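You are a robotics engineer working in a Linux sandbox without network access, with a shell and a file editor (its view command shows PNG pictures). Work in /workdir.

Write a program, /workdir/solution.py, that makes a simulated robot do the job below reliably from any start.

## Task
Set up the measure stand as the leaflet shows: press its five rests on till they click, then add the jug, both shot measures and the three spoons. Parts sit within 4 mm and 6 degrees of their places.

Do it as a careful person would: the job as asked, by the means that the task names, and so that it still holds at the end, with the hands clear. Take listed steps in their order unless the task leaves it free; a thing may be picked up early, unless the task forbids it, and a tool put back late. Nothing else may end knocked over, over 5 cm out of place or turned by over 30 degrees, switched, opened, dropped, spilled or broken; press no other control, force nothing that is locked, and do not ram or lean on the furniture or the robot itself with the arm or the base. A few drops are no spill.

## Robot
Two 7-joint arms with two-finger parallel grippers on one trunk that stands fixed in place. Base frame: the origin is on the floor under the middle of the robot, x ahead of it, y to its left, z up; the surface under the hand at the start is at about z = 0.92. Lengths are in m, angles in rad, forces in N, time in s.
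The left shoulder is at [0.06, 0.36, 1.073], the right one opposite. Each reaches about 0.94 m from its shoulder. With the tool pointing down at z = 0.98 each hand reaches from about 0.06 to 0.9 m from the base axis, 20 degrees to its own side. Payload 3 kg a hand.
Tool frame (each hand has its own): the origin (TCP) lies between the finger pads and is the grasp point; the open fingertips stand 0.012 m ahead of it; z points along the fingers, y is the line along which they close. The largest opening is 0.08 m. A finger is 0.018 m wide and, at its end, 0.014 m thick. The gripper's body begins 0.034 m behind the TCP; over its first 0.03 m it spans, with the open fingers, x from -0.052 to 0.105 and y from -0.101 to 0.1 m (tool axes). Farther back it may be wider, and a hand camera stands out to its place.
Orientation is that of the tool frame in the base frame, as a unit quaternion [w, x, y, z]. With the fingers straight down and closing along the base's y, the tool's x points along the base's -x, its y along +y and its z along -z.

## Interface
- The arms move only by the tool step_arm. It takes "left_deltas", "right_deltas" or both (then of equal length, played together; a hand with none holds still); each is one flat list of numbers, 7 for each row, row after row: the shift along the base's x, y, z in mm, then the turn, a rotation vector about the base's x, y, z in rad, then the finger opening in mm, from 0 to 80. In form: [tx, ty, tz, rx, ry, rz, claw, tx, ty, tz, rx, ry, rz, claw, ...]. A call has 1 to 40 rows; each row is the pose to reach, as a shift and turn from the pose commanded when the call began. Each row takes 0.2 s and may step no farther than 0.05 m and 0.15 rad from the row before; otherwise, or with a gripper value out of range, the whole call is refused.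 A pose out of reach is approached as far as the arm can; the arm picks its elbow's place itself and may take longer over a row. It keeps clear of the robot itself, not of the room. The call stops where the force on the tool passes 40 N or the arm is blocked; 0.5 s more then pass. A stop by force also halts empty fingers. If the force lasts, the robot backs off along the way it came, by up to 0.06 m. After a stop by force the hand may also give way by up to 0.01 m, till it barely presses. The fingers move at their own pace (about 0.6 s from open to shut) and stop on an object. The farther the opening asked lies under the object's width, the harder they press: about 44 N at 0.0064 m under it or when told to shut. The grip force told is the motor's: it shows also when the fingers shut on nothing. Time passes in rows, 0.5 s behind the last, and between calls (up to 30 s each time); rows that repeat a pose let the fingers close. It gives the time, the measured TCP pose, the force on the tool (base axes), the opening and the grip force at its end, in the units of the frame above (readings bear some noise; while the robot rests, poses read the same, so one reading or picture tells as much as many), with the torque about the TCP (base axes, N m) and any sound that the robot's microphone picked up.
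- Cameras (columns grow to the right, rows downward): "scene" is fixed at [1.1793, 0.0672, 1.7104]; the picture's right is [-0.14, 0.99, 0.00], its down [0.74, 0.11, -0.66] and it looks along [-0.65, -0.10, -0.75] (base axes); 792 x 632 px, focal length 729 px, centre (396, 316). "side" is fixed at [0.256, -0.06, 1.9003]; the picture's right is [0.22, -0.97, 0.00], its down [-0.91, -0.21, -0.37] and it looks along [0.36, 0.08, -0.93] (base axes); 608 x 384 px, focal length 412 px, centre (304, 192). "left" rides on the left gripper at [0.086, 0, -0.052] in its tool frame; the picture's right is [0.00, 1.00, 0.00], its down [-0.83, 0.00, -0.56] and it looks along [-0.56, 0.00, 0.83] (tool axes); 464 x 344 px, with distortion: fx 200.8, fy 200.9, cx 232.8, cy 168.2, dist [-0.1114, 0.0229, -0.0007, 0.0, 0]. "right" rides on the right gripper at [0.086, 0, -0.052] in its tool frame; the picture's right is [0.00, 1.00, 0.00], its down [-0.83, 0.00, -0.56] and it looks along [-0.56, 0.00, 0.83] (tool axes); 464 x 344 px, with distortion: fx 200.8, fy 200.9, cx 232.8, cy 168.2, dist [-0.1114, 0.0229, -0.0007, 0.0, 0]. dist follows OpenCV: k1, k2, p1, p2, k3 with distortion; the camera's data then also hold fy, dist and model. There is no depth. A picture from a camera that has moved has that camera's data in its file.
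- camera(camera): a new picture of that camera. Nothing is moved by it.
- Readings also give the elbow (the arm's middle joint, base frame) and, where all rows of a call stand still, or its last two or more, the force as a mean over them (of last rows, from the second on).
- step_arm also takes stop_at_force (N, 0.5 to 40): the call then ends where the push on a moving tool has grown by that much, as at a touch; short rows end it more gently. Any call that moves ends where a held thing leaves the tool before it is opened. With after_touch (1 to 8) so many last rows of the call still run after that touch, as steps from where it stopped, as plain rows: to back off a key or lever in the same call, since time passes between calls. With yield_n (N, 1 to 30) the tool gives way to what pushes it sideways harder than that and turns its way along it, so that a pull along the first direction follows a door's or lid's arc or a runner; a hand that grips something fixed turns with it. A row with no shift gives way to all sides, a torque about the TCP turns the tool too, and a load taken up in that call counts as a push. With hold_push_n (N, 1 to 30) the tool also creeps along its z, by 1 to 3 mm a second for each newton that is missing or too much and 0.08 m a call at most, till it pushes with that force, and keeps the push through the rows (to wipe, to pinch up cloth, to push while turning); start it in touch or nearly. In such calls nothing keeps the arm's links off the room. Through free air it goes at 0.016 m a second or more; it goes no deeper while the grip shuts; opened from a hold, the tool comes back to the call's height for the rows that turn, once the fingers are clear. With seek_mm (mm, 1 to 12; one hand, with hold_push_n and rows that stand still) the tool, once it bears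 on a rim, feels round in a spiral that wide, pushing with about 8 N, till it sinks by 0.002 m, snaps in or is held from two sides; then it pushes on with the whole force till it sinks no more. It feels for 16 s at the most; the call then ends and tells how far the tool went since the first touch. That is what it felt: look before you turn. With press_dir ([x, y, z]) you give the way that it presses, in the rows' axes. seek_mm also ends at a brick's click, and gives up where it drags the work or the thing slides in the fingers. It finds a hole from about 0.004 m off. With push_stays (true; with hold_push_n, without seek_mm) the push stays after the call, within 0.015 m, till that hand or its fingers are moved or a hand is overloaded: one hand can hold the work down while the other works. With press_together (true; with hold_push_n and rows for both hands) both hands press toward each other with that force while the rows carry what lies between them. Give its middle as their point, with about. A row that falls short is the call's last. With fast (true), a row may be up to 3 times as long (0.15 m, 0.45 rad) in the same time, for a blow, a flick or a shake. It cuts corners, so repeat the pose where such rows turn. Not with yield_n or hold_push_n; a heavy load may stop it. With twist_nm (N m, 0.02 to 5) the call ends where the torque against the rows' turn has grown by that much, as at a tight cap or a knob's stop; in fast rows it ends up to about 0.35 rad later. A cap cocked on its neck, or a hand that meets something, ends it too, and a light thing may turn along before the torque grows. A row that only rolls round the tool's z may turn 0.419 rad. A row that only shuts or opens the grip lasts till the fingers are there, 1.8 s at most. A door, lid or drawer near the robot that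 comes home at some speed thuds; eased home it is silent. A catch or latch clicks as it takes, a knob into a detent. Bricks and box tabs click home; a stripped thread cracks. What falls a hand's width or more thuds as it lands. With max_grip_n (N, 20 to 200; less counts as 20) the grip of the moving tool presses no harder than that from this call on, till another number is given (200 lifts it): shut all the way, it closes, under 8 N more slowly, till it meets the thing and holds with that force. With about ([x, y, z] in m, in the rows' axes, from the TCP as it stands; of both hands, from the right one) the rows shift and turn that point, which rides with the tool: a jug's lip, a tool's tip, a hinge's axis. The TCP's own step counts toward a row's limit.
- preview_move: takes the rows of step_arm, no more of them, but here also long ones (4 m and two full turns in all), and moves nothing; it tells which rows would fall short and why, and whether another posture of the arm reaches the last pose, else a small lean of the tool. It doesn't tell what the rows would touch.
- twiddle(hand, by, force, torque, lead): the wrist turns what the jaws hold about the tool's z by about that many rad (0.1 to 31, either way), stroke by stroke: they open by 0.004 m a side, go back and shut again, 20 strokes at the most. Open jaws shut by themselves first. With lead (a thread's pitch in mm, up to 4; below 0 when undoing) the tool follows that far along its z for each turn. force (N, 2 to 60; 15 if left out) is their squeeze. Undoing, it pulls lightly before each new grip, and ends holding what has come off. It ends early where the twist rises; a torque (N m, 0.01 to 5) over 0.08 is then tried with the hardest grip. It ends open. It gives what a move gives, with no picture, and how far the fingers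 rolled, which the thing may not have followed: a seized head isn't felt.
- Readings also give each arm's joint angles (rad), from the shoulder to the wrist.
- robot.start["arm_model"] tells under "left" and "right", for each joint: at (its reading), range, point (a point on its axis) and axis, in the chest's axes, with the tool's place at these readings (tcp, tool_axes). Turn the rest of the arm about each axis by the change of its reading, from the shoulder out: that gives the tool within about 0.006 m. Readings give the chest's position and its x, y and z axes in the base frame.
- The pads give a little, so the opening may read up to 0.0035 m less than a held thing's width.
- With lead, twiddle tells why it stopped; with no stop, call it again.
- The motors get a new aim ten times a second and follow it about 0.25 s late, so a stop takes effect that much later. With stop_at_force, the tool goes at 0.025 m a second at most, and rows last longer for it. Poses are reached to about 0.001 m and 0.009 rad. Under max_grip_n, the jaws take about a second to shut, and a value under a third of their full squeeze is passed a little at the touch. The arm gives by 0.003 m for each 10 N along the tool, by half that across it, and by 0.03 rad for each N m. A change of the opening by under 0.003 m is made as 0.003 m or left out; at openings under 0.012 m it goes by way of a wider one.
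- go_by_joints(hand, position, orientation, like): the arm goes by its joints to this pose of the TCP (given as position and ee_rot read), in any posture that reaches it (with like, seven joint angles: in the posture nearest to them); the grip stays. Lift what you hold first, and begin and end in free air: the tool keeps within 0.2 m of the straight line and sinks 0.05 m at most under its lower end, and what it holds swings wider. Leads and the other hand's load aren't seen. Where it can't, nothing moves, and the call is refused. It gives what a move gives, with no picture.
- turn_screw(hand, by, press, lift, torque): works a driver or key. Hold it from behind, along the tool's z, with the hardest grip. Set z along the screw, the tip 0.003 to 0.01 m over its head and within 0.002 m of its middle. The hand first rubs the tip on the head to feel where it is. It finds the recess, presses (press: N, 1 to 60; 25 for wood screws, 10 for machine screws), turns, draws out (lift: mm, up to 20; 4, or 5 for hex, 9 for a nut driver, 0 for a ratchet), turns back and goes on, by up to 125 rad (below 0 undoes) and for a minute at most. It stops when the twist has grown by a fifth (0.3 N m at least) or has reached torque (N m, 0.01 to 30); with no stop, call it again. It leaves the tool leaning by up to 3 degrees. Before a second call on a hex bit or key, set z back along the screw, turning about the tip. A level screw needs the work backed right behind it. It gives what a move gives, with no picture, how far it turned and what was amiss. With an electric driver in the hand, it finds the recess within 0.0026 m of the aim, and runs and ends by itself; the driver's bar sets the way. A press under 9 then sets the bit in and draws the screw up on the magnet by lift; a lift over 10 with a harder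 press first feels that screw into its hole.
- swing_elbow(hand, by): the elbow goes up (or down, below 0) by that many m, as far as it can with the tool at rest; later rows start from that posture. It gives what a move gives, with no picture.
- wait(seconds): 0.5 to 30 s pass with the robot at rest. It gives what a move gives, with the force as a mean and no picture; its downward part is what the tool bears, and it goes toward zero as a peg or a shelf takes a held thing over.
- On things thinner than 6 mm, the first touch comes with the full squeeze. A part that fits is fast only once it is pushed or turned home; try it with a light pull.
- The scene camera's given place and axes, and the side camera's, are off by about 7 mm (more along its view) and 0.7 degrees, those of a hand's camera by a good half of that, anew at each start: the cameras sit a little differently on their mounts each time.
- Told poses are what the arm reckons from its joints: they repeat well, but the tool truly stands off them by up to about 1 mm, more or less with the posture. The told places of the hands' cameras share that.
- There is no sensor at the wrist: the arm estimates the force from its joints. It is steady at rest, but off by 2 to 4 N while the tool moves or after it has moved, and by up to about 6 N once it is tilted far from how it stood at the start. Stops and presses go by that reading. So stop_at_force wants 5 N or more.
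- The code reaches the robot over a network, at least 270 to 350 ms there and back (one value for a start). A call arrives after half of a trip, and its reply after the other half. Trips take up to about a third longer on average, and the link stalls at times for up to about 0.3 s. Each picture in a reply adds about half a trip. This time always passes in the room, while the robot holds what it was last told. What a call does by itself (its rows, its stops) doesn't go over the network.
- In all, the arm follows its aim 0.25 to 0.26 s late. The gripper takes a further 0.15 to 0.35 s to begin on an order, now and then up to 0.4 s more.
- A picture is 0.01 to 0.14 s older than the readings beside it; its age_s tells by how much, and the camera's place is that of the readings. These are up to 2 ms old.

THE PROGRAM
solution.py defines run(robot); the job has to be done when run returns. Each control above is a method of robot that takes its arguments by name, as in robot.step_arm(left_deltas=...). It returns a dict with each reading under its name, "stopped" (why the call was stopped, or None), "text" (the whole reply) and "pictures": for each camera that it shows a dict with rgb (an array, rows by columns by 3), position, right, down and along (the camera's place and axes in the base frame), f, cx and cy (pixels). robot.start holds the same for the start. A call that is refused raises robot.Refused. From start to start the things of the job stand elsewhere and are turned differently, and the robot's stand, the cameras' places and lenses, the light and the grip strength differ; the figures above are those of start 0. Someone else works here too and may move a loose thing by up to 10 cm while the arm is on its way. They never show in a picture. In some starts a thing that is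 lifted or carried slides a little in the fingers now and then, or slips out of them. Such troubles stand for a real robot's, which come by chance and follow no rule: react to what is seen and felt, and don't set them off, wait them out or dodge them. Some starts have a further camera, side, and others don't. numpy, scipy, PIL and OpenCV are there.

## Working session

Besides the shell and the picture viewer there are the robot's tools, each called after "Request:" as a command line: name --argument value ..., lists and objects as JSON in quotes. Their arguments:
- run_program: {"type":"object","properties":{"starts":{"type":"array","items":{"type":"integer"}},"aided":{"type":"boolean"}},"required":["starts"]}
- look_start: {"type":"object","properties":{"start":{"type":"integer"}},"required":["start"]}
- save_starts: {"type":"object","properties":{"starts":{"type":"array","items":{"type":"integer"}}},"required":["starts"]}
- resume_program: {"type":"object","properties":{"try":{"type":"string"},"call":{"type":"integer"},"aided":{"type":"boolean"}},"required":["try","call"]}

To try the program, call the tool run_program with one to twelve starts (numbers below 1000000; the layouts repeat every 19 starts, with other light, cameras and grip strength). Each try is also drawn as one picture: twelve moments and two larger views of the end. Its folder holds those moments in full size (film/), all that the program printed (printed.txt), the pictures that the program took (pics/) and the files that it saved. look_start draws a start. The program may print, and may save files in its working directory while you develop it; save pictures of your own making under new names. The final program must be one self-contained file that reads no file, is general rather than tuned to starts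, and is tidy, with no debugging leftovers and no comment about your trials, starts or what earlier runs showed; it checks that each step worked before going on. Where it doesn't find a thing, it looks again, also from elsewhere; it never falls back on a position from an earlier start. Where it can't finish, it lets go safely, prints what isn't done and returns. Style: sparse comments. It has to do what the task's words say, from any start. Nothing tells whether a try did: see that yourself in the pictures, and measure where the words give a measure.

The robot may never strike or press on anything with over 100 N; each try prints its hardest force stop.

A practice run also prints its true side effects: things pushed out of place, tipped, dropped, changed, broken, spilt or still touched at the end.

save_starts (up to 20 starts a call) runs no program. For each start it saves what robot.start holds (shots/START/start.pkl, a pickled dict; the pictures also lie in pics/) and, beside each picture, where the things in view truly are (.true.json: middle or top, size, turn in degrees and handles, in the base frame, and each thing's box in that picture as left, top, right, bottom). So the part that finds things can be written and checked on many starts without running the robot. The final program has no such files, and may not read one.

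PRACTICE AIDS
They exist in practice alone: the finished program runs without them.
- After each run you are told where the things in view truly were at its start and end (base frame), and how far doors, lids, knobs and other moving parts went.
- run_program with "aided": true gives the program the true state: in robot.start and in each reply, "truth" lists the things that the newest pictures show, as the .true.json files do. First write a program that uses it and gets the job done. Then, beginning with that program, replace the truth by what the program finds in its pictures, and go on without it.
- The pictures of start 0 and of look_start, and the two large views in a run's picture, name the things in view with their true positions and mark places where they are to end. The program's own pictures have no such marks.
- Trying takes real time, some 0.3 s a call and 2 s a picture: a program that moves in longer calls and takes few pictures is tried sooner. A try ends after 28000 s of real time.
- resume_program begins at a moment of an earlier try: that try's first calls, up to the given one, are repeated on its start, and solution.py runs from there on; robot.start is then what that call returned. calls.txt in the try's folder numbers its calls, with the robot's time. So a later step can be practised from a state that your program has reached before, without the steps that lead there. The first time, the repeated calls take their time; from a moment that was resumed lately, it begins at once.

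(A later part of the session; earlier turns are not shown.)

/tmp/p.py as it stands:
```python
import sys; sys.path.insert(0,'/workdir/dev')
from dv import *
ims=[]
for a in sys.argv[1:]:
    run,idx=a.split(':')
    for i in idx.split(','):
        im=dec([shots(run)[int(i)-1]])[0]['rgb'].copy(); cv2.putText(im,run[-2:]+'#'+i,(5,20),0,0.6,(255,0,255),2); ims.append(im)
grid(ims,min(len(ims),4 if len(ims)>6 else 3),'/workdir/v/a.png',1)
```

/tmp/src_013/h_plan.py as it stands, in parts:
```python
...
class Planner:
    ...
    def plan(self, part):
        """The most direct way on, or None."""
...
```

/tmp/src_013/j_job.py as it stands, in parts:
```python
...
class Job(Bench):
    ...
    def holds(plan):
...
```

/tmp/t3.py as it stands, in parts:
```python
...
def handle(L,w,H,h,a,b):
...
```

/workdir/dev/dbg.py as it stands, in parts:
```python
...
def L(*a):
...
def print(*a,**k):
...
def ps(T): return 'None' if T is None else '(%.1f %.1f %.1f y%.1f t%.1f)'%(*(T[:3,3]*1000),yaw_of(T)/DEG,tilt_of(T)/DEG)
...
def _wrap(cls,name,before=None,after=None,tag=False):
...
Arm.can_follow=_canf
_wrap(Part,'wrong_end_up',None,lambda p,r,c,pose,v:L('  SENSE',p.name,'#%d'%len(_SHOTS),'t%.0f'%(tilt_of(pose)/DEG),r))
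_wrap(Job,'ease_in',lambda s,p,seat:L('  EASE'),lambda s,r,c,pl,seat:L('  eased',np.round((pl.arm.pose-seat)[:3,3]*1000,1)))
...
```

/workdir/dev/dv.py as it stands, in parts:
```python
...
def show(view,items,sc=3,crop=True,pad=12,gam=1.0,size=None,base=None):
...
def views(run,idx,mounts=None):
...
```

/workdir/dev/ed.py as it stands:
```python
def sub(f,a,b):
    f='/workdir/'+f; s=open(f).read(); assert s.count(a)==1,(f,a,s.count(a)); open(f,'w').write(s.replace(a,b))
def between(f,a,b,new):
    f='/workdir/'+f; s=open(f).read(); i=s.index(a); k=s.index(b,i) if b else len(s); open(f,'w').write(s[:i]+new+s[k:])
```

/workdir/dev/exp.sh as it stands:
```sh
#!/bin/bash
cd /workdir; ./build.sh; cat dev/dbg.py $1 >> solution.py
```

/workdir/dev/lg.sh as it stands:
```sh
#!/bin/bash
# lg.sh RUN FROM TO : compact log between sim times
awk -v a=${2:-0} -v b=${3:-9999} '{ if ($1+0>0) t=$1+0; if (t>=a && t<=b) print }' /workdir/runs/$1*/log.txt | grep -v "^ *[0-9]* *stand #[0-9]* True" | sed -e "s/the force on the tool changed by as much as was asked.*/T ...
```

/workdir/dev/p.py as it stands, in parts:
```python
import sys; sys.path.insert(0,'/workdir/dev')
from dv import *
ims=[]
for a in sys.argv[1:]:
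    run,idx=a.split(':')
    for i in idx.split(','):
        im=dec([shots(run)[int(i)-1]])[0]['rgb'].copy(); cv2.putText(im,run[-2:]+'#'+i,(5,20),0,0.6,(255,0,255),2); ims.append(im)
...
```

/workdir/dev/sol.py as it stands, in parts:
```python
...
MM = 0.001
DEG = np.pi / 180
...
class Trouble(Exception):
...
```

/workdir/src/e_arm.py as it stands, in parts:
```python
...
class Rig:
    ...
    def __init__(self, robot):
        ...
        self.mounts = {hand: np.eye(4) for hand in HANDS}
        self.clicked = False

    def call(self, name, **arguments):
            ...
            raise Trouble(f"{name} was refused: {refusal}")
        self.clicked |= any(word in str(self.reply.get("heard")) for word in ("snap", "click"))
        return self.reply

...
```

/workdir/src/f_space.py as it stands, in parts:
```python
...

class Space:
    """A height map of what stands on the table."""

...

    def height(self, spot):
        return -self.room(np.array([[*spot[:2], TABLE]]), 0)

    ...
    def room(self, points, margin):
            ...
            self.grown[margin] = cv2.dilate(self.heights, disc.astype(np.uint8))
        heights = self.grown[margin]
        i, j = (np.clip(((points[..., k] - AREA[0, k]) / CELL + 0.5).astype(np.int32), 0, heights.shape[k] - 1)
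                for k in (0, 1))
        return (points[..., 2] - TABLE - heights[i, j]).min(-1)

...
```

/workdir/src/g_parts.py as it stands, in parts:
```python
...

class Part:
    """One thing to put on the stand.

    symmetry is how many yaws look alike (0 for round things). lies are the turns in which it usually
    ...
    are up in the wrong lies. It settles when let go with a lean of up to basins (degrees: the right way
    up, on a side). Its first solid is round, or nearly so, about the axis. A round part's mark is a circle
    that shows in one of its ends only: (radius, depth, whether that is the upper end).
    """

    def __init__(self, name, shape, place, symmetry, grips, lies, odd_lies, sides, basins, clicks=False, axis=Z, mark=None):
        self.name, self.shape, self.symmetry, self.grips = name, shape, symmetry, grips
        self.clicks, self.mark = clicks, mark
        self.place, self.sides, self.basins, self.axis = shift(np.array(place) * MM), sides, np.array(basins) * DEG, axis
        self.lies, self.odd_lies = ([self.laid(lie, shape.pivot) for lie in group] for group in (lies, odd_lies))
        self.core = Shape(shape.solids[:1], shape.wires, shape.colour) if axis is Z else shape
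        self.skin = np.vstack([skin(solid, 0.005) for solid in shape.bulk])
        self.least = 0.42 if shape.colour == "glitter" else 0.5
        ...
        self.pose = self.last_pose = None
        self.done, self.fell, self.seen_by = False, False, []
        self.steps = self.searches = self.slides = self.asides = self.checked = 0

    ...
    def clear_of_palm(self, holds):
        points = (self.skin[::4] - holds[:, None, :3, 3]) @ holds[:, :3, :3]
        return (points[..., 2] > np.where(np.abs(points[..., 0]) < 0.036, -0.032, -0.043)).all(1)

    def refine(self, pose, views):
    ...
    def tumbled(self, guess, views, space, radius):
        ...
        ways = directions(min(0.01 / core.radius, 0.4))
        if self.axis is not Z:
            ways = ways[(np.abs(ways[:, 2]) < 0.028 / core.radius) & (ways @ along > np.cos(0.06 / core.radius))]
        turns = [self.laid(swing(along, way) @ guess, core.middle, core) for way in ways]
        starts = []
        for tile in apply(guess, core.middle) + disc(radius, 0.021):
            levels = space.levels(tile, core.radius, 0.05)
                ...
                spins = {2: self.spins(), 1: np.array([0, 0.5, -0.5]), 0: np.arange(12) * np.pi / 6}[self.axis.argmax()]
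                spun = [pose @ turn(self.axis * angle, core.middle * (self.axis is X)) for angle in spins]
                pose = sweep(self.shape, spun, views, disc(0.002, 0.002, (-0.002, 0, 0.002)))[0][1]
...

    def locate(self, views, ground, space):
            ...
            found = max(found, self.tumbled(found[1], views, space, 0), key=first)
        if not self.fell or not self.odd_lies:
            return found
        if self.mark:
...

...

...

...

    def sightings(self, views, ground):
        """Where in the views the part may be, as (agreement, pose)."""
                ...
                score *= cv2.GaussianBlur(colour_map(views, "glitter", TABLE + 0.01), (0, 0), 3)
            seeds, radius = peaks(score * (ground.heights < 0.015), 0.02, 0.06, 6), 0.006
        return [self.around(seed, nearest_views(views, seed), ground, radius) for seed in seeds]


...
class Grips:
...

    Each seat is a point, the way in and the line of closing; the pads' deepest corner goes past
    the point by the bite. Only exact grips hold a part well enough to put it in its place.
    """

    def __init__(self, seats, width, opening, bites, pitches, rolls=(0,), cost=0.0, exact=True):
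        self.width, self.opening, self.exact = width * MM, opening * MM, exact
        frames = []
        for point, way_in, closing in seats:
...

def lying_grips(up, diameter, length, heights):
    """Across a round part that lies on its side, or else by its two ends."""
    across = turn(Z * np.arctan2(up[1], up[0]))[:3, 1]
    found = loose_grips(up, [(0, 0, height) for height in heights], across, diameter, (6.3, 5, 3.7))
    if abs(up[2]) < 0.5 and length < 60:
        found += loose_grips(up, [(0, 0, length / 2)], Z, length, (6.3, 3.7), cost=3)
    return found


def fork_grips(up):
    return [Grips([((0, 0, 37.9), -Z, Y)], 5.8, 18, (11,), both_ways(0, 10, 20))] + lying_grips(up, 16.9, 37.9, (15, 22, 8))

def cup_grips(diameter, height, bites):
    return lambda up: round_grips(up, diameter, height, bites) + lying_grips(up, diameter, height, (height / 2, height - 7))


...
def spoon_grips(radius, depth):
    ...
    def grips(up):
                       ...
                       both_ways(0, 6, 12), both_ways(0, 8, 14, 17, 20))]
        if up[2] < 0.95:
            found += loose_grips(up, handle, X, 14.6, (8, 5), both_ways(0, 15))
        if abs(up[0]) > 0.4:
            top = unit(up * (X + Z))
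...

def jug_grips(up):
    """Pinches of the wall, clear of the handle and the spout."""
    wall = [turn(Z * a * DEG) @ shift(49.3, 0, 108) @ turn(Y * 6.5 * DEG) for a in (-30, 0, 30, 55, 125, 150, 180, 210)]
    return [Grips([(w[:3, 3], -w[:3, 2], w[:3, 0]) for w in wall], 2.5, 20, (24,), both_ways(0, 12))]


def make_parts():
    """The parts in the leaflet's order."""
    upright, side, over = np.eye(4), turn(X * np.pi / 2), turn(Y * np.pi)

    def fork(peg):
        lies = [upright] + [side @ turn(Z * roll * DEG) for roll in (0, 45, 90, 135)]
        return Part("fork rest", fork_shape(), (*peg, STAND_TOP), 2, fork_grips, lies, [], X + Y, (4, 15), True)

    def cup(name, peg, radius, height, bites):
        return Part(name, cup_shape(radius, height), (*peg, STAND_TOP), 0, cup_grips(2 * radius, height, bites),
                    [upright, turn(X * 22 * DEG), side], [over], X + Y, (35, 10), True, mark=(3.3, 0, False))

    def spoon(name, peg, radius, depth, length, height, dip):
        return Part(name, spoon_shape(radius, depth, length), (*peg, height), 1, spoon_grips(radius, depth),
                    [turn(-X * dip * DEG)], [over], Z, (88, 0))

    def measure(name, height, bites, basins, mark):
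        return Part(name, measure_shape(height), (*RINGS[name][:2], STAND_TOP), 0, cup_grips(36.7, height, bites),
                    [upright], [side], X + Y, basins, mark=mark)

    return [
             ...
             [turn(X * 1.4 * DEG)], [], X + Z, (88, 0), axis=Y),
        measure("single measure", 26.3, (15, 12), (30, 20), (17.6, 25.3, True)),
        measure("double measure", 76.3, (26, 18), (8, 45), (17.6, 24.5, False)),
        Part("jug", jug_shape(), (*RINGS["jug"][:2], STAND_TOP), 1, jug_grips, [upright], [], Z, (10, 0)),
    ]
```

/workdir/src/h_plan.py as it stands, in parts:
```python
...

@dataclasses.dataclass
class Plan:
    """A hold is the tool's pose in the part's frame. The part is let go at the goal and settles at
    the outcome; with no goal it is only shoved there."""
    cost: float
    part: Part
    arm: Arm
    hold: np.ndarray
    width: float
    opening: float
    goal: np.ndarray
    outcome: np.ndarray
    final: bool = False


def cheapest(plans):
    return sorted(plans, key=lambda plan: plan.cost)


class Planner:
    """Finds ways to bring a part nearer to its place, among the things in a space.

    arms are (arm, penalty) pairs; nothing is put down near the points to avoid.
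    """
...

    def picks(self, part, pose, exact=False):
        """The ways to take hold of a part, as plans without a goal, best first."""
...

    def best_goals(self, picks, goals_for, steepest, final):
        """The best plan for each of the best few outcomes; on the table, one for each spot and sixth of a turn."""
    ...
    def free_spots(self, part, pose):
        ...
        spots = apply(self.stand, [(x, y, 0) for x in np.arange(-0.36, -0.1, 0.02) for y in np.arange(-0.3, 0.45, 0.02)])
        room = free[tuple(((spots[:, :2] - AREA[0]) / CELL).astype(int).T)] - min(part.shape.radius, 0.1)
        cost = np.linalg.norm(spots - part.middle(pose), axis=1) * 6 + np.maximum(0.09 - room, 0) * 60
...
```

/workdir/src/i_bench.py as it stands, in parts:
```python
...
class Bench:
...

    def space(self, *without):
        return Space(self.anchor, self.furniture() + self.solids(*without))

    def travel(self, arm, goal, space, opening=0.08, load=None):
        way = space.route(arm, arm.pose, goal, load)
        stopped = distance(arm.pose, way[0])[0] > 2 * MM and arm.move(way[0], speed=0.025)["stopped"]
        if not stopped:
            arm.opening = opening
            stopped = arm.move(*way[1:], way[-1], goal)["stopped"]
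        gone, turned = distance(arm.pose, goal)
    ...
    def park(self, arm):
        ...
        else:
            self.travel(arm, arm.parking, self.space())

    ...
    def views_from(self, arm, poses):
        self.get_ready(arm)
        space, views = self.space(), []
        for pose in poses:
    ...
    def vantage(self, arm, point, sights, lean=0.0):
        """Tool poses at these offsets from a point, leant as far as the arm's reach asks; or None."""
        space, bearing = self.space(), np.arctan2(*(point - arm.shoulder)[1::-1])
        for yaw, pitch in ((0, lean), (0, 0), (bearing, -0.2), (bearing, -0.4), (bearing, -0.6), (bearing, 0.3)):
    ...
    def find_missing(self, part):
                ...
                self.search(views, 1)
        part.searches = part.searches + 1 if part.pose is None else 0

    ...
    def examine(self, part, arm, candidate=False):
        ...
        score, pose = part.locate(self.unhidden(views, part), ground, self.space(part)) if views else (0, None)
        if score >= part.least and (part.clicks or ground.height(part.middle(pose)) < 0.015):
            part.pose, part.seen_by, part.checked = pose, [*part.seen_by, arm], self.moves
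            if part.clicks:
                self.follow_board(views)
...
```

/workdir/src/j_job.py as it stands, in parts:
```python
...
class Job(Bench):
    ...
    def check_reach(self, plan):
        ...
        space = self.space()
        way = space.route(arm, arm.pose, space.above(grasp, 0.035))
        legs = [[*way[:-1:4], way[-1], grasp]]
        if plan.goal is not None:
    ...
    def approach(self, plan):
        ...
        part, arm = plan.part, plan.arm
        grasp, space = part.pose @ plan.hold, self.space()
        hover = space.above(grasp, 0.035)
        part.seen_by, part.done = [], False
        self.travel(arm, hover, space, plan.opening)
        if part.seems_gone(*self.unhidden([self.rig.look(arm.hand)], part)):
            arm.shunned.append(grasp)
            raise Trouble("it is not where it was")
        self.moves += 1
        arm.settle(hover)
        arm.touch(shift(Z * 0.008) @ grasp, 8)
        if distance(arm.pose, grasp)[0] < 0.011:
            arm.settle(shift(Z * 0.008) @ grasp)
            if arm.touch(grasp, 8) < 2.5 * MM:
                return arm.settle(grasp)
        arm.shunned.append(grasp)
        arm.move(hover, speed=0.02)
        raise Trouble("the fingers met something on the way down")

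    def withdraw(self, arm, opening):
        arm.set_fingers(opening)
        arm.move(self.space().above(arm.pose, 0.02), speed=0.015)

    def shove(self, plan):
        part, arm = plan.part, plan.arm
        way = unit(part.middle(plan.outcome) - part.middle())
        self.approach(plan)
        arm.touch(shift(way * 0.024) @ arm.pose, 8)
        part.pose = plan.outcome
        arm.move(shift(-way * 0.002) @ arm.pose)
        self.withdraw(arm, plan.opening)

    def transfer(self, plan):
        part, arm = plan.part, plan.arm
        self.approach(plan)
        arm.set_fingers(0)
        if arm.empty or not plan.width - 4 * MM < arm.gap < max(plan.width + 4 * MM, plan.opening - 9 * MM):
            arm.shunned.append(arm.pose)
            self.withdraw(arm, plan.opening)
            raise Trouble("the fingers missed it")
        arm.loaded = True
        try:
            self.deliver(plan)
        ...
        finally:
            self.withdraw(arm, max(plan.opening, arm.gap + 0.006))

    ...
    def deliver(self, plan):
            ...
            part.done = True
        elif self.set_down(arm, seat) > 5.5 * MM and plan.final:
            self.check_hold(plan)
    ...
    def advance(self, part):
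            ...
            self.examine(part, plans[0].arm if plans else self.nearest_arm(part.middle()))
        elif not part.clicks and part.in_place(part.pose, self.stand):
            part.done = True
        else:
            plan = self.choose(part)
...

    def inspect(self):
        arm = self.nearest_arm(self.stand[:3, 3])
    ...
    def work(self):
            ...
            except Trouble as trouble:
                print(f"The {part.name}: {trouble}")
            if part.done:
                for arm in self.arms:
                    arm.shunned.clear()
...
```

```bash
cd /workdir; W=170 dev/lg.sh 015_start55 925 975; echo; W=170 dev/lg.sh 016_start68 545 562; echo; W=170 dev/lg.sh 016_start71 640 660; echo; W=170 dev/lg.sh 016_start64 554 700 | grep -v " \. "; ls runs/016_start68; grep -n "" runs/016_start68/calls.txt | awk -F'[ :]+' '{print}' | grep -E " 5(5[4-9]|6[0-2])\.[0-9]" | cut -c1-220 | head
```

```text
 938     . r {sf: 7} (36.7 -135.0 30.8 y8.2 t0.5) F [-0.7, 0.2, 2.3] TOUCH
 941     . r {hp: 30} (36.8 -135.3 29.3 y8.3 t0.8) F [-11.9, -5.5, 29.2]  snap 
 942   pressed [-0.4 -0.3 -1.2] 14.2
 944     . r {} (36.5 -134.8 28.9 y8.2 t0.7) F [2.1, 0.4, -1.3] the force on the tool passed its limit at 40 N (the readings are from  pop 
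 946     . r {} (36.5 -134.6 70.2 y8.2 t0.7) F [-1.6, -0.1, -2.5]  snap 
 953 UNWIND right [ 1.8  0.8 -2.6  2.3  0.4  1.6 -1. ]
 959   -> [-0.6 -0.7  0.   2.3  0.   1.5 -0.6]
 973 ex tablespoon r #114 0.70 (-30.1 201.5 0.9 y4.6 t12.3) err[0, 0, -2] ty-85.0 tt12 
 973 FINAL tablespoon r c6.7 (-36.2 238.9 22.3 y98.1 t17.0) -> (34.8 -102.6 52.3 y91.7 t19.9) w15/24 r0

 558     . r {hp: 30} (37.5 -135.2 28.6 y18.3 t1.0) F [-12.1, -3.0, 29.6]  snap 
 559   pressed [ 0.3 -0.2 -1.9] 7.6
 560     . r {} (37.4 -134.7 28.9 y18.1 t0.9) F [-0.7, -1.4, 1.0] the force on the tool passed its limit at 40 N (the readings are from   

 653     . r {hp: 30} (37.8 -135.2 29.1 y3.5 t1.0) F [-8.2, -6.5, 30.2]  snap 
 654   pressed [ 0.5 -0.2 -1.4] 4.1
 656     . r {} (37.3 -134.8 29.6 y3.6 t0.8) F [2.3, 1.2, -0.2] the force on the tool passed its limit at 40 N (the readings are from   

 554 ex handle rest l #68 0.82 (-165.0 -253.8 15.3 y177.6 t87.6) err[0, -1, 0] ty-30.0 tt90 
 554 MOVE handle rest l c5.8 (-163.1 -212.6 26.8 y-92.6 t20.6) -> (-333.3 115.7 42.7 y-32.4 t62.9) w28/33 r4
 564   ELBOW left [0.2668, 0.1339, 1.1859]
!!!! The handle rest: the fingers met something on the way down
 590 ex handle rest r #72 0.86 (-165.7 -251.3 15.3 y177.5 t89.8) err[0, 1, -1] ty-8.0 tt90 
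 590   PREVIEW right (-331.8 114.8 42.9 y-32.4 t62.9) 24 ["right hand would fall short: row 12, 13, 14, 15, 16, 17, 18, 19 (row 12: the arm would meet the robot's body; s
!!!! The handle rest: the right arm cannot go that way
 590   PREVIEW right (-334.8 128.2 42.9 y57.6 t63.0) 21 ["right hand would fall short: row 12, 13, 14, 15, 16, 17, 18, 19 (row 12: the arm would meet the robot's body; sh
!!!! The handle rest: the right arm cannot go that way
 590 MOVE handle rest r c7.4 (-163.8 -209.7 26.9 y-92.5 t22.8) -> (-307.2 193.4 42.9 y-137.4 t63.0) w28/33 r4
 653 ex handle rest r #77 0.89 (-300.2 200.3 -0.3 y132.8 t1.0) err[0, 1, -1] ty-137.0 tt0 
 653 FINAL handle rest r c0.5 (-300.6 200.0 28.6 y132.8 t1.0) -> (14.0 -75.0 42.9 y0.0 t0.0) w14/26 r0
 687   pressed [-0.2 -0.8 -0.3] 4.8
 700 ex small cup r #82 0.90 (-178.4 -151.4 7.9 y3.6 t1.3) err[1, 0, -2] ty-93.0 tt0 
 700 FINAL small cup r c0.3 (-178.8 -151.5 24.9 y50.0 t1.3) -> (-9.8 -135.0 31.0 y1.4 t0.0) w33/46 r0
calls.txt
film
film.png
log.txt
pics
printed.txt
shots.pkl
solution.py
330:330 554.7 s step_arm
331:331 557.5 s step_arm
332:332 558.7 s step_arm
333:333 560.5 s step_arm
334:334 561.9 s step_arm
```

```bash
cd /workdir; cat > dev/stat.py <<'E'
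import sys,glob,re,collections
R=collections.defaultdict(lambda: collections.Counter())
for pat in sys.argv[1:]:
  for f in sorted(glob.glob(f'/workdir/runs/{pat}*/log.txt')):
    cur=None
    def end(res):
        global cur
        if cur: R[cur][res]+=1
        cur=None
    for l in open(f):
        m=re.match(r' *\d+ (FINAL|MOVE|SHOVE) (.*?) [lr] (.*)',l)
        if m:
            end('ok'); w=re.search(r'w(\d+)/',l); cur=(m[2],m[1],w[1] if w else '')
        elif 'DROP' in l: end('ok')
        elif l.startswith('!!!!'): end(l.split(': ',1)[-1].strip()[:22])
        elif ' examine' in l: end('ok')
    end('ok')
for k in sorted(R): print(*k,dict(R[k]))
E
python3 dev/stat.py 015 016
```

```text
bar spoon FINAL 4 {'ok': 28, 'the fingers met someth': 1, '!!!! an)': 1, 'it is not where it was': 1}
bar spoon MOVE 2 {'ok': 2}
bar spoon MOVE 4 {'ok': 12}
double measure FINAL 37 {'ok': 14, 'it slipped out of the ': 1}
double measure MOVE 37 {'ok': 10}
fork rest FINAL 6 {'ok': 53, 'it slipped out of the ': 1}
fork rest MOVE 17 {'ok': 55, 'it is not where it was': 2, 'it slid in the fingers': 1, 'the fingers met someth': 3, 'the fingers missed it': 1, 'it slipped out of the ': 4}
fork rest MOVE 38 {'ok': 5, 'the fingers missed it': 5, 'it slipped out of the ': 1}
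fork rest SHOVE  {'ok': 6}
handle rest FINAL 14 {'ok': 23, 'it slipped out of the ': 2}
handle rest MOVE 14 {'ok': 1}
handle rest MOVE 28 {'ok': 15, 'the left arm fell shor': 2, 'the fingers met someth': 1, 'it slipped out of the ': 1}
handle rest MOVE 34 {'ok': 6}
jug FINAL 2 {'ok': 17, 'it slipped out of the ': 2, 'it slid in the fingers': 1}
large cup FINAL 43 {'ok': 24, 'it did not click': 3, 'it slipped out of the ': 1}
large cup MOVE 43 {'ok': 5}
single measure FINAL 37 {'ok': 16}
single measure MOVE 37 {'the fingers missed it': 1, 'ok': 3}
small cup FINAL 33 {'ok': 24}
tablespoon FINAL 15 {'ok': 19, 'it slipped out of the ': 2, 'the fingers missed it': 1}
tablespoon MOVE 1 {'the fingers missed it': 1}
tablespoon MOVE 15 {'it slid in the fingers': 1}
tablespoon MOVE 40 {'the fingers missed it': 7, 'the fingers met someth': 3}
tablespoon SHOVE  {'ok': 6, 'it is not where it was': 5}
teaspoon FINAL 15 {'ok': 17}
teaspoon MOVE 15 {'ok': 20, 'it slid in the fingers': 2, 'the fork rest will not': 1}
teaspoon MOVE 28 {'the fingers missed it': 7}
```

```bash
cd /workdir
python3 dev/p.py 016_start60:106,108,110 016_start65:166,168,170 016_start66:114,116,118 016_start70:230,232,240
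```

```text
(no output)
```

View /workdir/v/a.png

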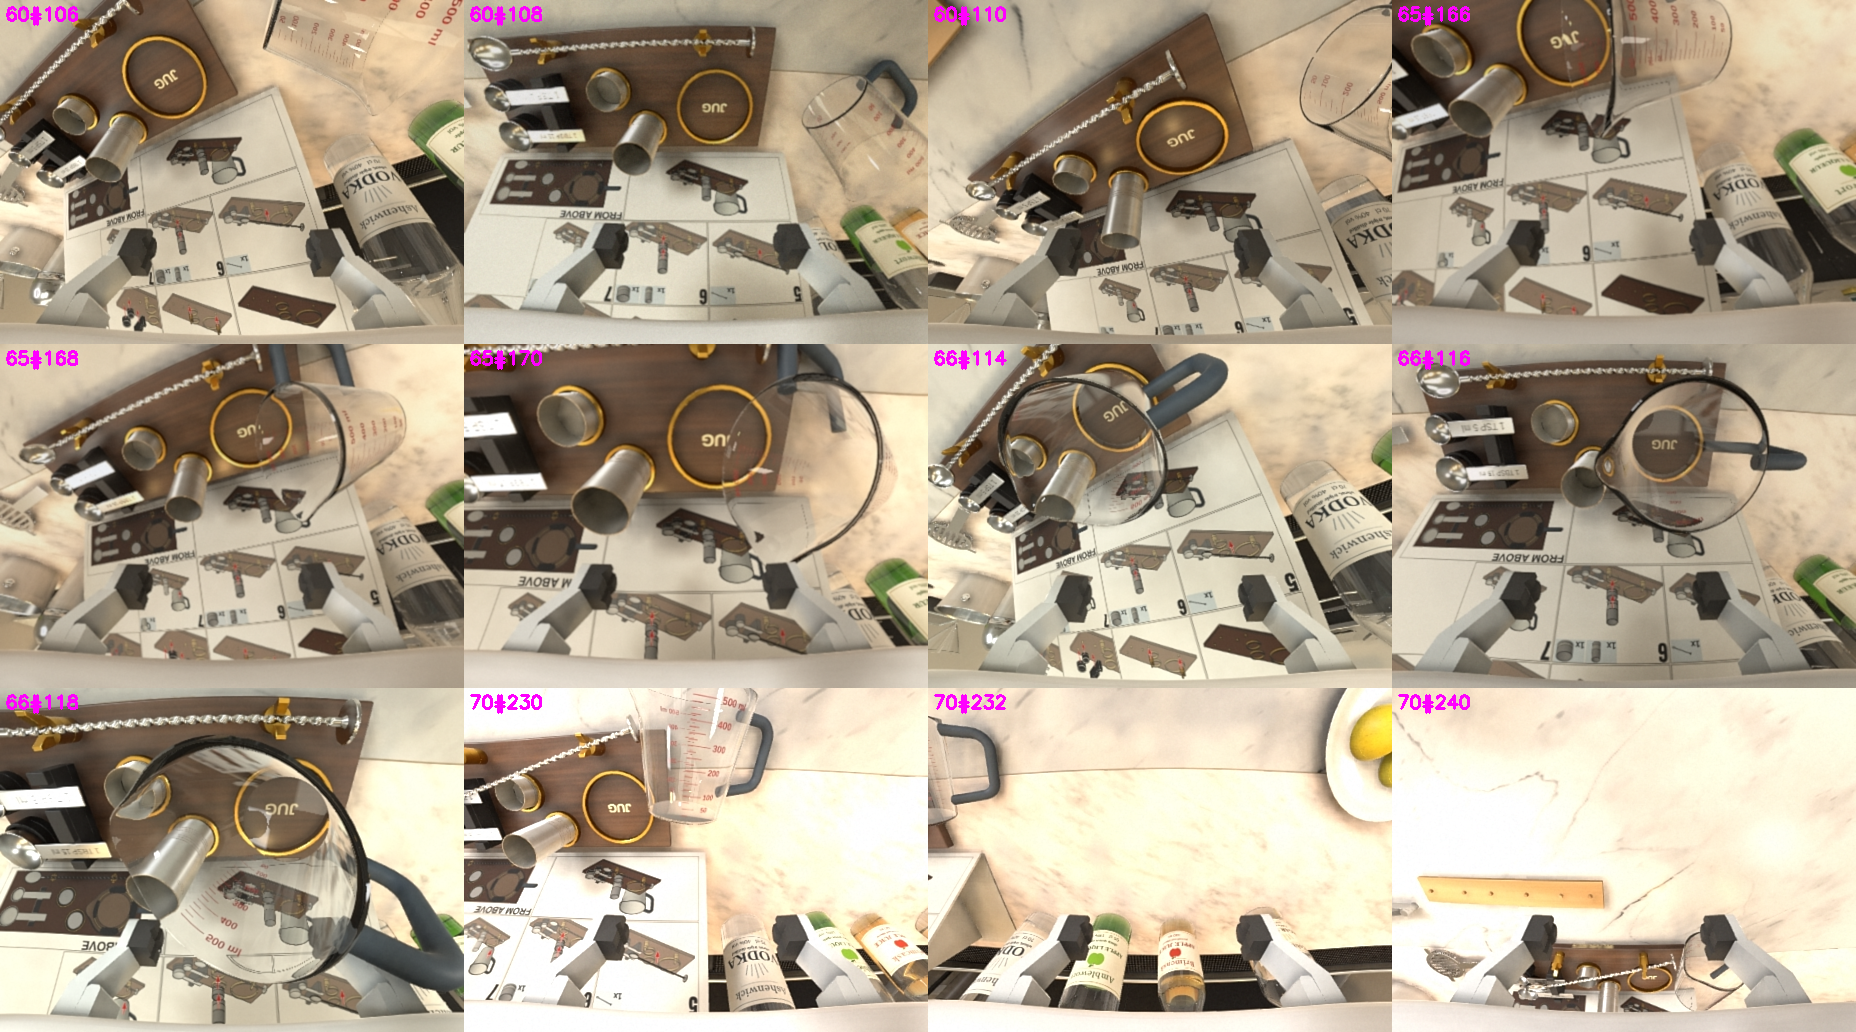

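```bash
cd /workdir/dev; cat > /tmp/e1.py <<'E'
from ed import *
# backdrop test instead of a height threshold
sub('src/i_bench.py','''    def space(self, *without):
        return Space(self.anchor, self.furniture() + self.solids(*without))
''','''    def space(self, *without):
        return Space(self.anchor, self.furniture() + self.solids(*without))

    def headroom(self):
        """The space for looking round: a part that has gone missing may stand anywhere."""
        tops = [part.shape.corners[:, 2].max() / MM for part in self.parts if part.last_pose is not None or part.searches]
        ghosts = [apply(self.anchor, box((-900, 900), (-900, 900), (STAND_TOP + top,))) for top in tops]
        return Space(self.anchor, self.furniture() + self.solids() + ghosts)
''')
sub('src/i_bench.py',"self.travel(arm, arm.parking, self.space())","self.travel(arm, arm.parking, self.headroom())")
sub('src/i_bench.py',"space, views = self.space(), []","space, views = self.headroom(), []")
sub('src/i_bench.py',"space, bearing = self.space(), np","space, bearing = self.headroom(), np")
sub('src/i_bench.py','''        if score >= part.least and (part.clicks or ground.height(part.middle(pose)) < 0.015):
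            part.pose, part.seen_by, part.checked = pose, [*part.seen_by, arm], self.moves
''','''        if score >= part.least and (part.clicks or ground.open[cell(part.middle(pose))]):
            part.pose, part.seen_by, part.checked = pose, [*part.seen_by, arm], self.moves
            part.last_pose, part.searches = None, 0
''')
sub('src/i_bench.py',"part.searches = part.searches + 1 if part.pose is None else 0","part.searches += part.pose is None")
sub('src/g_parts.py',"score * (ground.heights < 0.015)","score * ground.open")
between('src/f_space.py','class Space:','    def height(','''def cell(points):
    """The rows and columns of the table's grid that lie under these points."""
    return tuple(np.clip(((points[..., k] - AREA[0, k]) / CELL + 0.5).astype(np.int32), 0, GRID[k] - 1) for k in (0, 1))


def height_map(solids):
    heights = np.zeros(GRID, np.float32)
    for solid in sorted(solids, key=lambda s: s[:, 2].max()):
        hull = cv2.convexHull(((solid[:, :2] - AREA[0]) / CELL)[:, ::-1].astype(np.float32))
        cv2.fillConvexPoly(heights, np.round(hull * 8).astype(np.int32), float(solid[:, 2].max() - TABLE), shift=3)
    return heights


class Space:
    """A height map of what stands on the table; it is open where none of the bar's other things is."""

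    def __init__(self, anchor, solids):
        foreign = height_map(apply(anchor, solid) for solid in LEAFLET + SURROUNDINGS)
        self.open, self.heights = foreign == 0, np.maximum(foreign, height_map(solids))
        self.grown = {0: self.heights}

''')
sub('src/f_space.py','''        return -self.room(np.array([[*spot[:2], TABLE]]), 0)''','''        return self.heights[cell(spot)]''')
sub('src/f_space.py','''        heights = self.grown[margin]
        i, j = (np.clip(((points[..., k] - AREA[0, k]) / CELL + 0.5).astype(np.int32), 0, heights.shape[k] - 1)
                for k in (0, 1))
        return (points[..., 2] - TABLE - heights[i, j]).min(-1)''','''        return (points[..., 2] - TABLE - self.grown[margin][cell(points)]).min(-1)''')
sub('src/h_plan.py',"free[tuple(((spots[:, :2] - AREA[0]) / CELL).astype(int).T)]","free[cell(spots)]")
# marks
sub('src/g_parts.py','''class Part:
    """One thing to put on the stand.
''','''@dataclasses.dataclass
class Mark:
    """A circle that shows within a window, more clearly than least, only while a part's upper (or lower) end is up."""
    ring: np.ndarray
    window: np.ndarray
    least: float
    upper: bool

    def tells_upright(self, pose, views):
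        """The pose is that of the part if it were upright."""
        found = count = 0
        for view in views:
            contour = Contour(Shape([self.ring]), pose, view, 1.5)
            contour.keep(pick(view.cover([apply(pose, self.window)]), contour.uv))
            if len(contour.uv) > 3:
                gap, strength = contour.search(view, 2)
                found, count = found + (strength * np.exp(-(gap / 2) ** 2)).sum(), count + len(gap)
        return (found / (count + 10) > self.least) == self.upper


class Part:
    """One thing to put on the stand.
''')
sub('src/g_parts.py',''' about the axis. A round part's mark is a circle
    that shows in one of its ends only: (radius, depth, whether that is the upper end).
''',''' about the axis.
''')
between('src/g_parts.py','''        if not self.fell or not self.odd_lies:
            return found''','    def sightings(','''        if self.fell and self.odd_lies:
            found = self.right_way_round(found, views, ground, space)
        return found[0] + 0.12 * (self.fell and self.lies_flat(found[1])), found[1]

    def lies_flat(self, pose):
        """Whether the pose is one in which the part can rest on the bare table."""
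        known = any(lie[2, :3] @ pose[2, :3] > np.cos(10 * DEG) for lie in self.possible_lies())
        return known and abs(apply(pose, self.shape.corners)[:, 2].min() - TABLE) < 5 * MM

    def right_way_round(self, found, views, ground, space):
        """Decides between a pose and its upturned twin, whose outline is much the same."""
        def plausibility(one):
            points = apply(one[1], self.core.corners)
            return one[0] - 0.2 * ramp(space.room(points, 1), 0.004, 0.012) - 0.2 * ramp(-ground.room(points, 0), 0.004, 0.012)

        twins = [found, self.refine(found[1] @ turn(Y * np.pi, self.shape.pivot if self.symmetry else self.shape.middle), views)]
        if self.mark and abs(found[1][2, 2]) > 0.8:
            over, upright = sorted(twins, key=lambda one: one[1][2, 2])
            return upright if self.mark.tells_upright(upright[1], views) else over
        return max(twins, key=plausibility if self.symmetry else lambda one: one[1][:3, 2] @ self.pose[:3, 2])

''')
sub('src/g_parts.py','''[over], X + Y, (35, 10), True, mark=(3.3, 0, False))''','''[over], X + Y, (35, 10), True,
                    mark=Mark(circle(3.3, height), circle(radius - 2.2, height), 0.17, False))''')
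sub('src/g_parts.py','''        return Part(name, spoon_shape(radius, depth, length), (*peg, height), 1, spoon_grips(radius, depth),
                    [turn(-X * dip * DEG)], [over], Z, (88, 0))

    def measure(name, height, bites, basins, mark):
        return Part(name, measure_shape(height), (*RINGS[name][:2], STAND_TOP), 0, cup_grips(36.7, height, bites),
                    [upright], [side], X + Y, basins, mark=mark)
''','''        shape = spoon_shape(radius, depth, length)
        dome = shape.pivot + (shape.pivot - shape.solids[0]) * (1 - 2 / radius)
        return Part(name, shape, (*peg, height), 1, spoon_grips(radius, depth), [turn(-X * dip * DEG)], [over], Z, (88, 0),
                    mark=Mark(circle(radius - 0.3, depth), dome, 0.44, True))

    def measure(name, height, bites, basins, floor, upper):
        return Part(name, measure_shape(height), (*RINGS[name][:2], STAND_TOP), 0, cup_grips(36.7, height, bites),
                    [upright], [side], X + Y, basins, mark=Mark(circle(17.6, floor), circle(16.1, height), 0.17, upper))
''')
sub('src/g_parts.py',"(30, 20), (17.6, 25.3, True))","(30, 20), 1, True)")
sub('src/g_parts.py',"(8, 45), (17.6, 24.5, False))","(8, 45), 51.8, False)")
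sub('src/g_parts.py','''        if up[2] < 0.95:
            found += loose_grips(up, handle, X, 14.6, (8, 5), both_ways(0, 15))
''','''        found += loose_grips(up, handle, X, 14.6, (8, 5), both_ways(0, 15))
''')
# fork: not by its ends
sub('src/g_parts.py','''def lying_grips(up, diameter, length, heights):
    """Across a round part that lies on its side, or else by its two ends."""
    across = turn(Z * np.arctan2(up[1], up[0]))[:3, 1]
    found = loose_grips(up, [(0, 0, height) for height in heights], across, diameter, (6.3, 5, 3.7))
    if abs(up[2]) < 0.5 and length < 60:
        found += loose_grips(up, [(0, 0, length / 2)], Z, length, (6.3, 3.7), cost=3)
    return found
''','''def lying_grips(up, diameter, heights):
    """Across a round part that lies on its side."""
    across = turn(Z * np.arctan2(up[1], up[0]))[:3, 1]
    return loose_grips(up, [(0, 0, height) for height in heights], across, diameter, (6.3, 5, 3.7))
''')
sub('src/g_parts.py',"lying_grips(up, 16.9, 37.9, (15, 22, 8))","lying_grips(up, 16.9, (15, 22, 8))")
sub('src/g_parts.py','''    return lambda up: round_grips(up, diameter, height, bites) + lying_grips(up, diameter, height, (height / 2, height - 7))
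''','''    """A short cup that lies on its side may also be taken by its two ends."""
    def grips(up):
        found = round_grips(up, diameter, height, bites) + lying_grips(up, diameter, (height / 2, height - 7))
        if abs(up[2]) < 0.5 and height < 60:
            found += loose_grips(up, [(0, 0, height / 2)], Z, height, (6.3, 3.7), cost=3)
        return found

    return grips
''')
# set-down threshold, release
sub('src/j_job.py',"elif self.set_down(arm, seat) > 5.5 * MM and plan.final:","elif self.set_down(arm, seat) > (8 if part.name in RINGS else 5.5) * MM and plan.final:")
sub('src/j_job.py',"self.withdraw(arm, max(plan.opening, arm.gap + 0.006))","self.withdraw(arm, max(plan.opening * (not part.done), arm.gap + 0.009))")
E
python3 - <<'E'
import sys; sys.path.insert(0,'/workdir/dev'); exec(open('/tmp/e1.py').read())
E
cd /workdir; ./build.sh; grep -n "EASE" runs/016*/log.txt -B3 -A3 | grep -vE "jug|stand #" | grep -E "down|eased" | cut -c1-90 | head -30
```

```text
runs/016_start60/log.txt-59- 681   down [0.3 0.1 8.6]
runs/016_start60/log.txt-62- 686   eased [-0.8  1.   0.7]
runs/016_start61/log.txt-80- 947   down [0.5 0.4 6. ]
runs/016_start61/log.txt-84- 965   eased [-1.4  6.   0.4]
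runs/016_start62/log.txt-87-1002   down [-0.1 -0.3  5.6]
runs/016_start62/log.txt-91-1021   eased [-0.6 -2.1  1.5]
runs/016_start63/log.txt-63- 702   down [ 0.4 -0.3  8.3]
runs/016_start63/log.txt-66- 708   eased [-1.9 -1.4  1.6]
runs/016_start63/log.txt-80- 803   down [-0.1 -0.2  4.6]
runs/016_start63/log.txt-84- 822   eased [-1.9  3.9 -0.7]
runs/016_start65/log.txt-75- 875   down [-0.1 -0.3  7.6]
runs/016_start65/log.txt-78- 880   eased [ 2.1 -0.  -0.2]
runs/016_start66/log.txt-59- 697   down [0.2 0.6 7.6]
runs/016_start66/log.txt-62- 704   eased [-1.9 -2.1 -0.2]
runs/016_start66/log.txt-75- 813   down [1.  0.4 5.2]
runs/016_start66/log.txt-79- 831   eased [-4.  -0.5 -0.2]
runs/016_start69/log.txt-78- 841   down [-0.5 -0.1  6. ]
runs/016_start69/log.txt-82- 860   eased [ 0.2 -5.6  3.4]
runs/016_start70/log.txt-103-1174   down [ 0.5 -0.   8. ]
runs/016_start70/log.txt-106-1180   eased [-2.  -2.3 -0.8]
runs/016_start70/log.txt-135-1490   down [-0.1  0.   8.2]
runs/016_start70/log.txt-138-1495   eased [0.8 0.7 0.6]
runs/016_start70/log.txt-146-1552   down [ 0.1 -0.8  4.9]
runs/016_start70/log.txt-150-1572   eased [-2.7 -3.1  0.7]
runs/016_start70/log.txt-166-1663   down [-0.8 -0.6  4.2]
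runs/016_start70/log.txt-170-1683   eased [-7.2 -2.8  0.5]
runs/016_start70/log.txt-177-1725   down [-0.8 -0.8  4.2]
runs/016_start70/log.txt-181-1744   eased [-3.3 -3.5  0.4]
```

```bash
cd /workdir/dev; cat > /tmp/e2.py <<'E'
from ed import *
# Part: core, palm, tamped
sub('src/g_parts.py','''    def __init__(self, name, shape, place, symmetry, grips, lies, odd_lies, sides, basins, clicks=False, axis=Z, mark=None):
''','''    def __init__(self, name, shape, place, symmetry, grips, lies, odd_lies, sides, basins,
                 clicks=False, axis=Z, mark=None, core=None):
''')
sub('src/g_parts.py','''        self.core = Shape(shape.solids[:1], shape.wires, shape.colour) if axis is Z else shape
''','''        self.core = core or (Shape(shape.solids[:1], shape.wires, shape.colour) if axis is Z else shape)
''')
sub('src/g_parts.py',"on a side). Its first solid is round, or nearly so, about the axis.","on a side). Its core, as a rule its first solid, is round or nearly so about the axis.")
sub('src/g_parts.py',"self.done, self.fell, self.seen_by = False, False, []","self.done, self.fell, self.tamped, self.seen_by = False, False, False, []")
sub('src/g_parts.py','''        points = (self.skin[::4] - holds[:, None, :3, 3]) @ holds[:, :3, :3]
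        return (points[..., 2] > np.where(np.abs(points[..., 0]) < 0.036, -0.032, -0.043)).all(1)
''','''        x, y, z = np.moveaxis((self.skin[::4] - holds[:, None, :3, 3]) @ holds[:, :3, :3] / MM, -1, 0)
        return (z > np.select([np.abs(x) < 36, (x > -56) & (np.abs(y) < 22)], [-32, -43], -95)).all(1)
''')
sub('src/g_parts.py',"core.middle * (self.axis is X))","core.middle)")
sub('src/g_parts.py','''        if self.axis is not Z:
            ways''','''        if self.shape.colour == "dark":
            ways = ways[ways[:, 2] > 0]
        if self.axis is not Z:
            ways''')
sub('src/g_parts.py','''    the point by the bite. Only exact grips hold a part well enough to put it in its place.
''','''    the point by the bite. Only exact grips hold a part well enough to put it in its place. The
    fingers come from straight above, to the grip itself or to one that is shifted by the lead.
''')
sub('src/g_parts.py','''rolls=(0,), cost=0.0, exact=True):
        self.width, self.opening, self.exact = width * MM, opening * MM, exact
''','''rolls=(0,), cost=0.0, exact=True, lead=(0, 0, 0)):
        self.width, self.opening, self.exact, self.lead = width * MM, opening * MM, exact, np.array(lead) * MM
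''')
between('src/g_parts.py','def jug_grips','def make_parts','''def jug_grips(up):
    """Pinches of the wall's fourteen flats, clear of the handle and the spout; a lying jug also by its handle."""
    wall = [turn(Z * flat * np.pi / 7) @ shift(47.2, 0, 108) @ turn(Y * 6.5 * DEG) for flat in (-2, -1, 0, 1, 2, 5, 6, 7, 8, 9)]
    seats = [(w[:3, 3], -w[:3, 2], w[:3, 0]) for w in wall]
    found = [Grips(seats[1:-1], 2.5, 20, (24,), both_ways(0, 12), lead=Z * 26)]
    if up[2] < 0.95:
        found.append(Grips(seats, 2.5, 30, (24, 20), both_ways(0, 14, 22, 28), exact=False, lead=Z * 32))
    if up[2] < 0.5:
        found += loose_grips(up, [(0, 74, 99), (0, 70, 27.4)], Z, 11.8, (8, 5), cost=2)
    return found


''')
sub('src/g_parts.py','''1, jug_grips, [upright], [], Z, (10, 0)),''','''1, jug_grips, [upright], toppled, X + Y + Z, (10, 0),
             core=Shape([circle(51, 108)], [loop(circle(48.6, 108), Z, -1)], "dark", [circle(38, 0)])),''')
sub('src/g_parts.py','''    upright, side, over = np.eye(4), turn(X * np.pi / 2), turn(Y * np.pi)
''','''    upright, side, over = np.eye(4), turn(X * np.pi / 2), turn(Y * np.pi)
    toppled = [turn(X * 83.1 * DEG) @ turn(Z * roll * DEG) for roll in (115, -115)]
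''')
# planner
sub('src/h_plan.py','''    the outcome; with no goal it is only shoved there."""''','''    the outcome; with no goal it is only shoved there. The lead is a shift of the tool in its own frame."""''')
sub('src/h_plan.py','''    final: bool = False
''','''    final: bool = False
    lead: tuple = (0, 0, 0)
''')
between('src/h_plan.py','    def picks(','    def best_goals','''    def holds(self, part, pose, families):
        """Those of these grips that can be taken, as plans without a goal, best first."""
        found = []
        for grips, (arm, penalty) in itertools.product(families, self.arms):
            costs = np.max([self.hindrance(arm, pose @ shift(lead) @ grips.poses, (grips.width, grips.opening), 60)
                            for lead in {(0, 0, 0), tuple(grips.lead)}], 0) + grips.costs + penalty
            free = np.flatnonzero(costs < np.inf)
            found += [Plan(costs[i], part, arm, grips.poses[i], grips.width, grips.opening, None, pose,
                           lead=grips.lead @ grips.poses[i][:3, :3]) for i in free[part.clear_of_palm(grips.poses[free])]]
        return cheapest(found)

    def picks(self, part, pose, exact=False):
        return self.holds(part, pose, [grips for grips in part.grips(pose[2, :3]) if grips.exact or not exact])

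    def tamps(self, part, pose):
        """Ways to bring the fingertips just over a rest's top."""
        top = (0, 0, part.shape.corners[:, 2].max() / MM)
        return self.holds(part, pose, [Grips([(top, -Z, X)], 14, 14, (-5,), (0,))])

''')
# rig: pops
sub('src/e_arm.py',"        self.clicked = False\n","        self.clicked, self.pops = False, []\n")
sub('src/e_arm.py','''        self.clicked |= any(word in str(self.reply.get("heard")) for word in ("snap", "click"))
''','''        heard = str(self.reply.get("heard"))
        self.clicked |= "snap" in heard or "click" in heard
        if "pop" in heard:
            self.pops += [arm.pose[:3, 3] for arm in self.arms.values()]
''')
# job
sub('src/j_job.py','''        way = space.route(arm, arm.pose, space.above(grasp, 0.035))
''','''        way = space.route(arm, arm.pose, space.above(grasp @ shift(plan.lead), 0.035))
''')
between('src/j_job.py','''        grasp, space = part.pose @ plan.hold, self.space()
        hover''','    def shove(','''        grasp, space = part.pose @ plan.hold, self.space()
        near = shift(Z * 0.008) @ grasp @ shift(plan.lead)
        hover = space.above(near, max(0.027 - np.linalg.norm(plan.lead), 0))
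        part.seen_by, part.done = [], False
        self.travel(arm, hover, space, plan.opening)
        if part.seems_gone(*self.unhidden([self.rig.look(arm.hand)], part)):
            arm.shunned.append(grasp)
            raise Trouble("it is not where it was")
        self.moves += 1
        arm.settle(hover)
        if arm.touch(near, 8) < 3 * MM:
            arm.settle(near)
            if arm.touch(grasp, 8) < 2.5 * MM:
                return arm.settle(grasp)
            arm.move(near, speed=0.02)
        arm.shunned.append(grasp)
        arm.move(hover, speed=0.02)
        raise Trouble("the fingers met something on the way down")

    def withdraw(self, plan, opening):
        arm = plan.arm
        arm.set_fingers(opening)
        out = arm.pose @ shift(plan.lead)
        arm.move(out, self.space().above(out, 0.02), speed=0.015)

    def tamp(self, part):
        """Pushes down on a rest that sits on its peg but may not be fast."""
        part.tamped = True
        for plan in self.planner(part).tamps(part, part.pose)[:1]:
            self.get_ready(plan.arm)
            self.approach(plan)
            plan.arm.touch(shift(-Z * 0.012) @ plan.arm.pose, 7)
            plan.arm.push(30)
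            plan.arm.relax()
            self.withdraw(plan, plan.opening)

''')
s=open('/workdir/src/j_job.py').read().replace("self.withdraw(arm, ","self.withdraw(plan, "); open('/workdir/src/j_job.py','w').write(s)
sub('src/j_job.py',"        arm.loaded = True\n","        arm.loaded, part.tamped = True, False\n")
sub('src/j_job.py','''        elif not part.clicks and part.in_place(part.pose, self.stand):
            part.done = True
''','''        elif part.clicks and not part.tamped and part.in_place(part.pose, self.stand, 2.5):
            self.tamp(part)
        elif part.in_place(part.pose, self.stand, 1.4 if part.clicks else 1):
            part.done = True
''')
sub('src/j_job.py','''    def inspect(self):''','''    def mind_pops(self):
        """A pop means that a rest near the hand has come loose."""
        for spot, part in itertools.product(self.rig.pops, self.parts):
            if part.clicks and part.done and np.linalg.norm(part.middle() - spot) < 0.09:
                part.done, part.tamped, part.seen_by = False, False, []
        self.rig.pops.clear()

    def inspect(self):''')
sub('src/j_job.py','''                print(f"The {part.name}: {trouble}")
''','''                print(f"The {part.name}: {trouble}")
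            self.mind_pops()
''')
sub('dev/dbg.py',"""_wrap(Part,'wrong_end_up',None,lambda p,r,c,pose,v:L('  SENSE',p.name,'#%d'%len(_SHOTS),'t%.0f'%(tilt_of(pose)/DEG),r))""",
"""_wrap(Part,'right_way_round',None,lambda p,r,c,f,*a:L('  SENSE',p.name,'#%d'%len(_SHOTS),'%.2f t%.0f -> %.2f t%.0f'%(f[0],tilt_of(f[1])/DEG,r[0],tilt_of(r[1])/DEG)))
_wrap(Job,'tamp',lambda s,p:L('TAMP',p.name),None,True)""")
E
python3 - <<'E'
import sys; sys.path.insert(0,'/workdir/dev'); exec(open('/tmp/e2.py').read())
E
cd /workdir; ./build.sh; cat > dev/t_topple.py <<'E'
import sys; sys.path.insert(0,'/workdir/dev')
from t_tum import *
def case(a):
    run,surv,close=a; V=views(run,surv); j=restore(V[0].s); part=j.parts[10]; part.fell=True; part.pose=None
    t=[t for s in V for t in s.s['truth'] if t['name']==TN[part.name]][0]
    t0=time.time(); S=sorted(part.sightings(j.unexplained(V,part),j.ground()),key=first,reverse=True)
    print(run,'truth',t['centre'],t['yaw'],t['tilt'],'%.0fs'%(time.time()-t0),[('%.2f'%s,np.round((part.middle(p)-t['centre'])*1000).astype(int).tolist(),round(tilt_of(p)/DEG)) for s,p in S[:3]])
    part.pose=S[0][1]; W=views(run,close); t0=time.time()
    sc,pose=part.locate(j.unhidden(W,part),j.ground(),j.space(part)); part.pose=pose; t1=time.time()
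    try: pl=desc(j.choose(part))
    except Trouble as e: pl=e
    print('   ->%.2f'%sc,np.round((part.middle()-t['centre'])*1000),ps(inv(j.stand)@pose),'%.0fs %.0fs'%(t1-t0,time.time()-t1),pl,flush=True)
    return [show(v,[(part.shape,pose)],size=(440,300),pad=25) for v in W[:3]]
if __name__=='__main__':
    from multiprocessing import Pool
    grid(sum(Pool(2).map(case,eval(sys.argv[1]),1),[]),3,'/workdir/v/a.png',1)
E
tail -22 runs/016_start70/log.txt | cut -c1-130; OMP_NUM_THREADS=1 python3 dev/t_topple.py "[('016_start60',[105,106,107,108],[152,153,154]),('016_start65',[165,166,167,168],[169,170,171])]"
```

```text
!!!! _from(arm, tour[1:])
             ~~~~~~~~~~~~~~~^^^^^^^^^^^^^^^
  File "solution.py", line 1470, in views_from
    self.travel(arm, space.above(pose), space)
    ~~~~~~~~~~~^^^^^^^^^^^^^^^^^^^^^^^^^^^^^^^
  File "solution.py", line 1445, in travel
    stopped = arm.move(*way[1:], way[-1], goal)["stopped"]
              ~~~~~~~~^^^^^^^^^^^^^^^^^^^^^^^^^
  File "solution.py", line 693, in move
    return self.send(self.path(waypoints, speed), **options)
           ~~~~~~~~~^^^^^^^^^^^^^^^^^^^^^^^^^^^^^^^^^^^^^^^^
  File "solution.py", line 684, in send
    reply = self.rig.call("step_arm", **rows, **options)
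  File "solution.py", line 1989, in g
    if after: after(self,r,c,*a,**k)
              ~~~~~^^^^^^^^^^^^^^^^^
  File "solution.py", line 1996, in _call
    if r['time']>_CAP: raise RuntimeError('time cap')
                       ^^^^^^^^^^^^^^^^^^^^^^^^^^^^^^
RuntimeError: time cap

2102 end real 2357 cpu 192 pics 286
016_start60 truth [0.7, 0.138, 0.954] -42.0 83 11s [('0.76', [6, -4, 2], 83), ('0.57', [-2, -5, 3], 82), ('0.46', [-21, 4, 4], 84)]
   ->0.86 [ 5. -5.  4.] [  0.7 228.5  40.3] yaw 30.3 tilt 84.9 2s 0s jug Ml(4.5 w11 l26>26 r0)
016_start65 truth [0.745, 0.232, 0.965] -1.0 63 12s [('0.36', [-8, -43, -10], 87), ('0.33', [-25, -43, 5], 85), ('0.33', [-45, -43, 10], 79)]
   ->0.24 [ 24. -59.  13.] [ 3.5 72.1 57.1] yaw -82.8 tilt 83.4 15s 0s jug Ml(4.4 w2 l58>18 r9)
```

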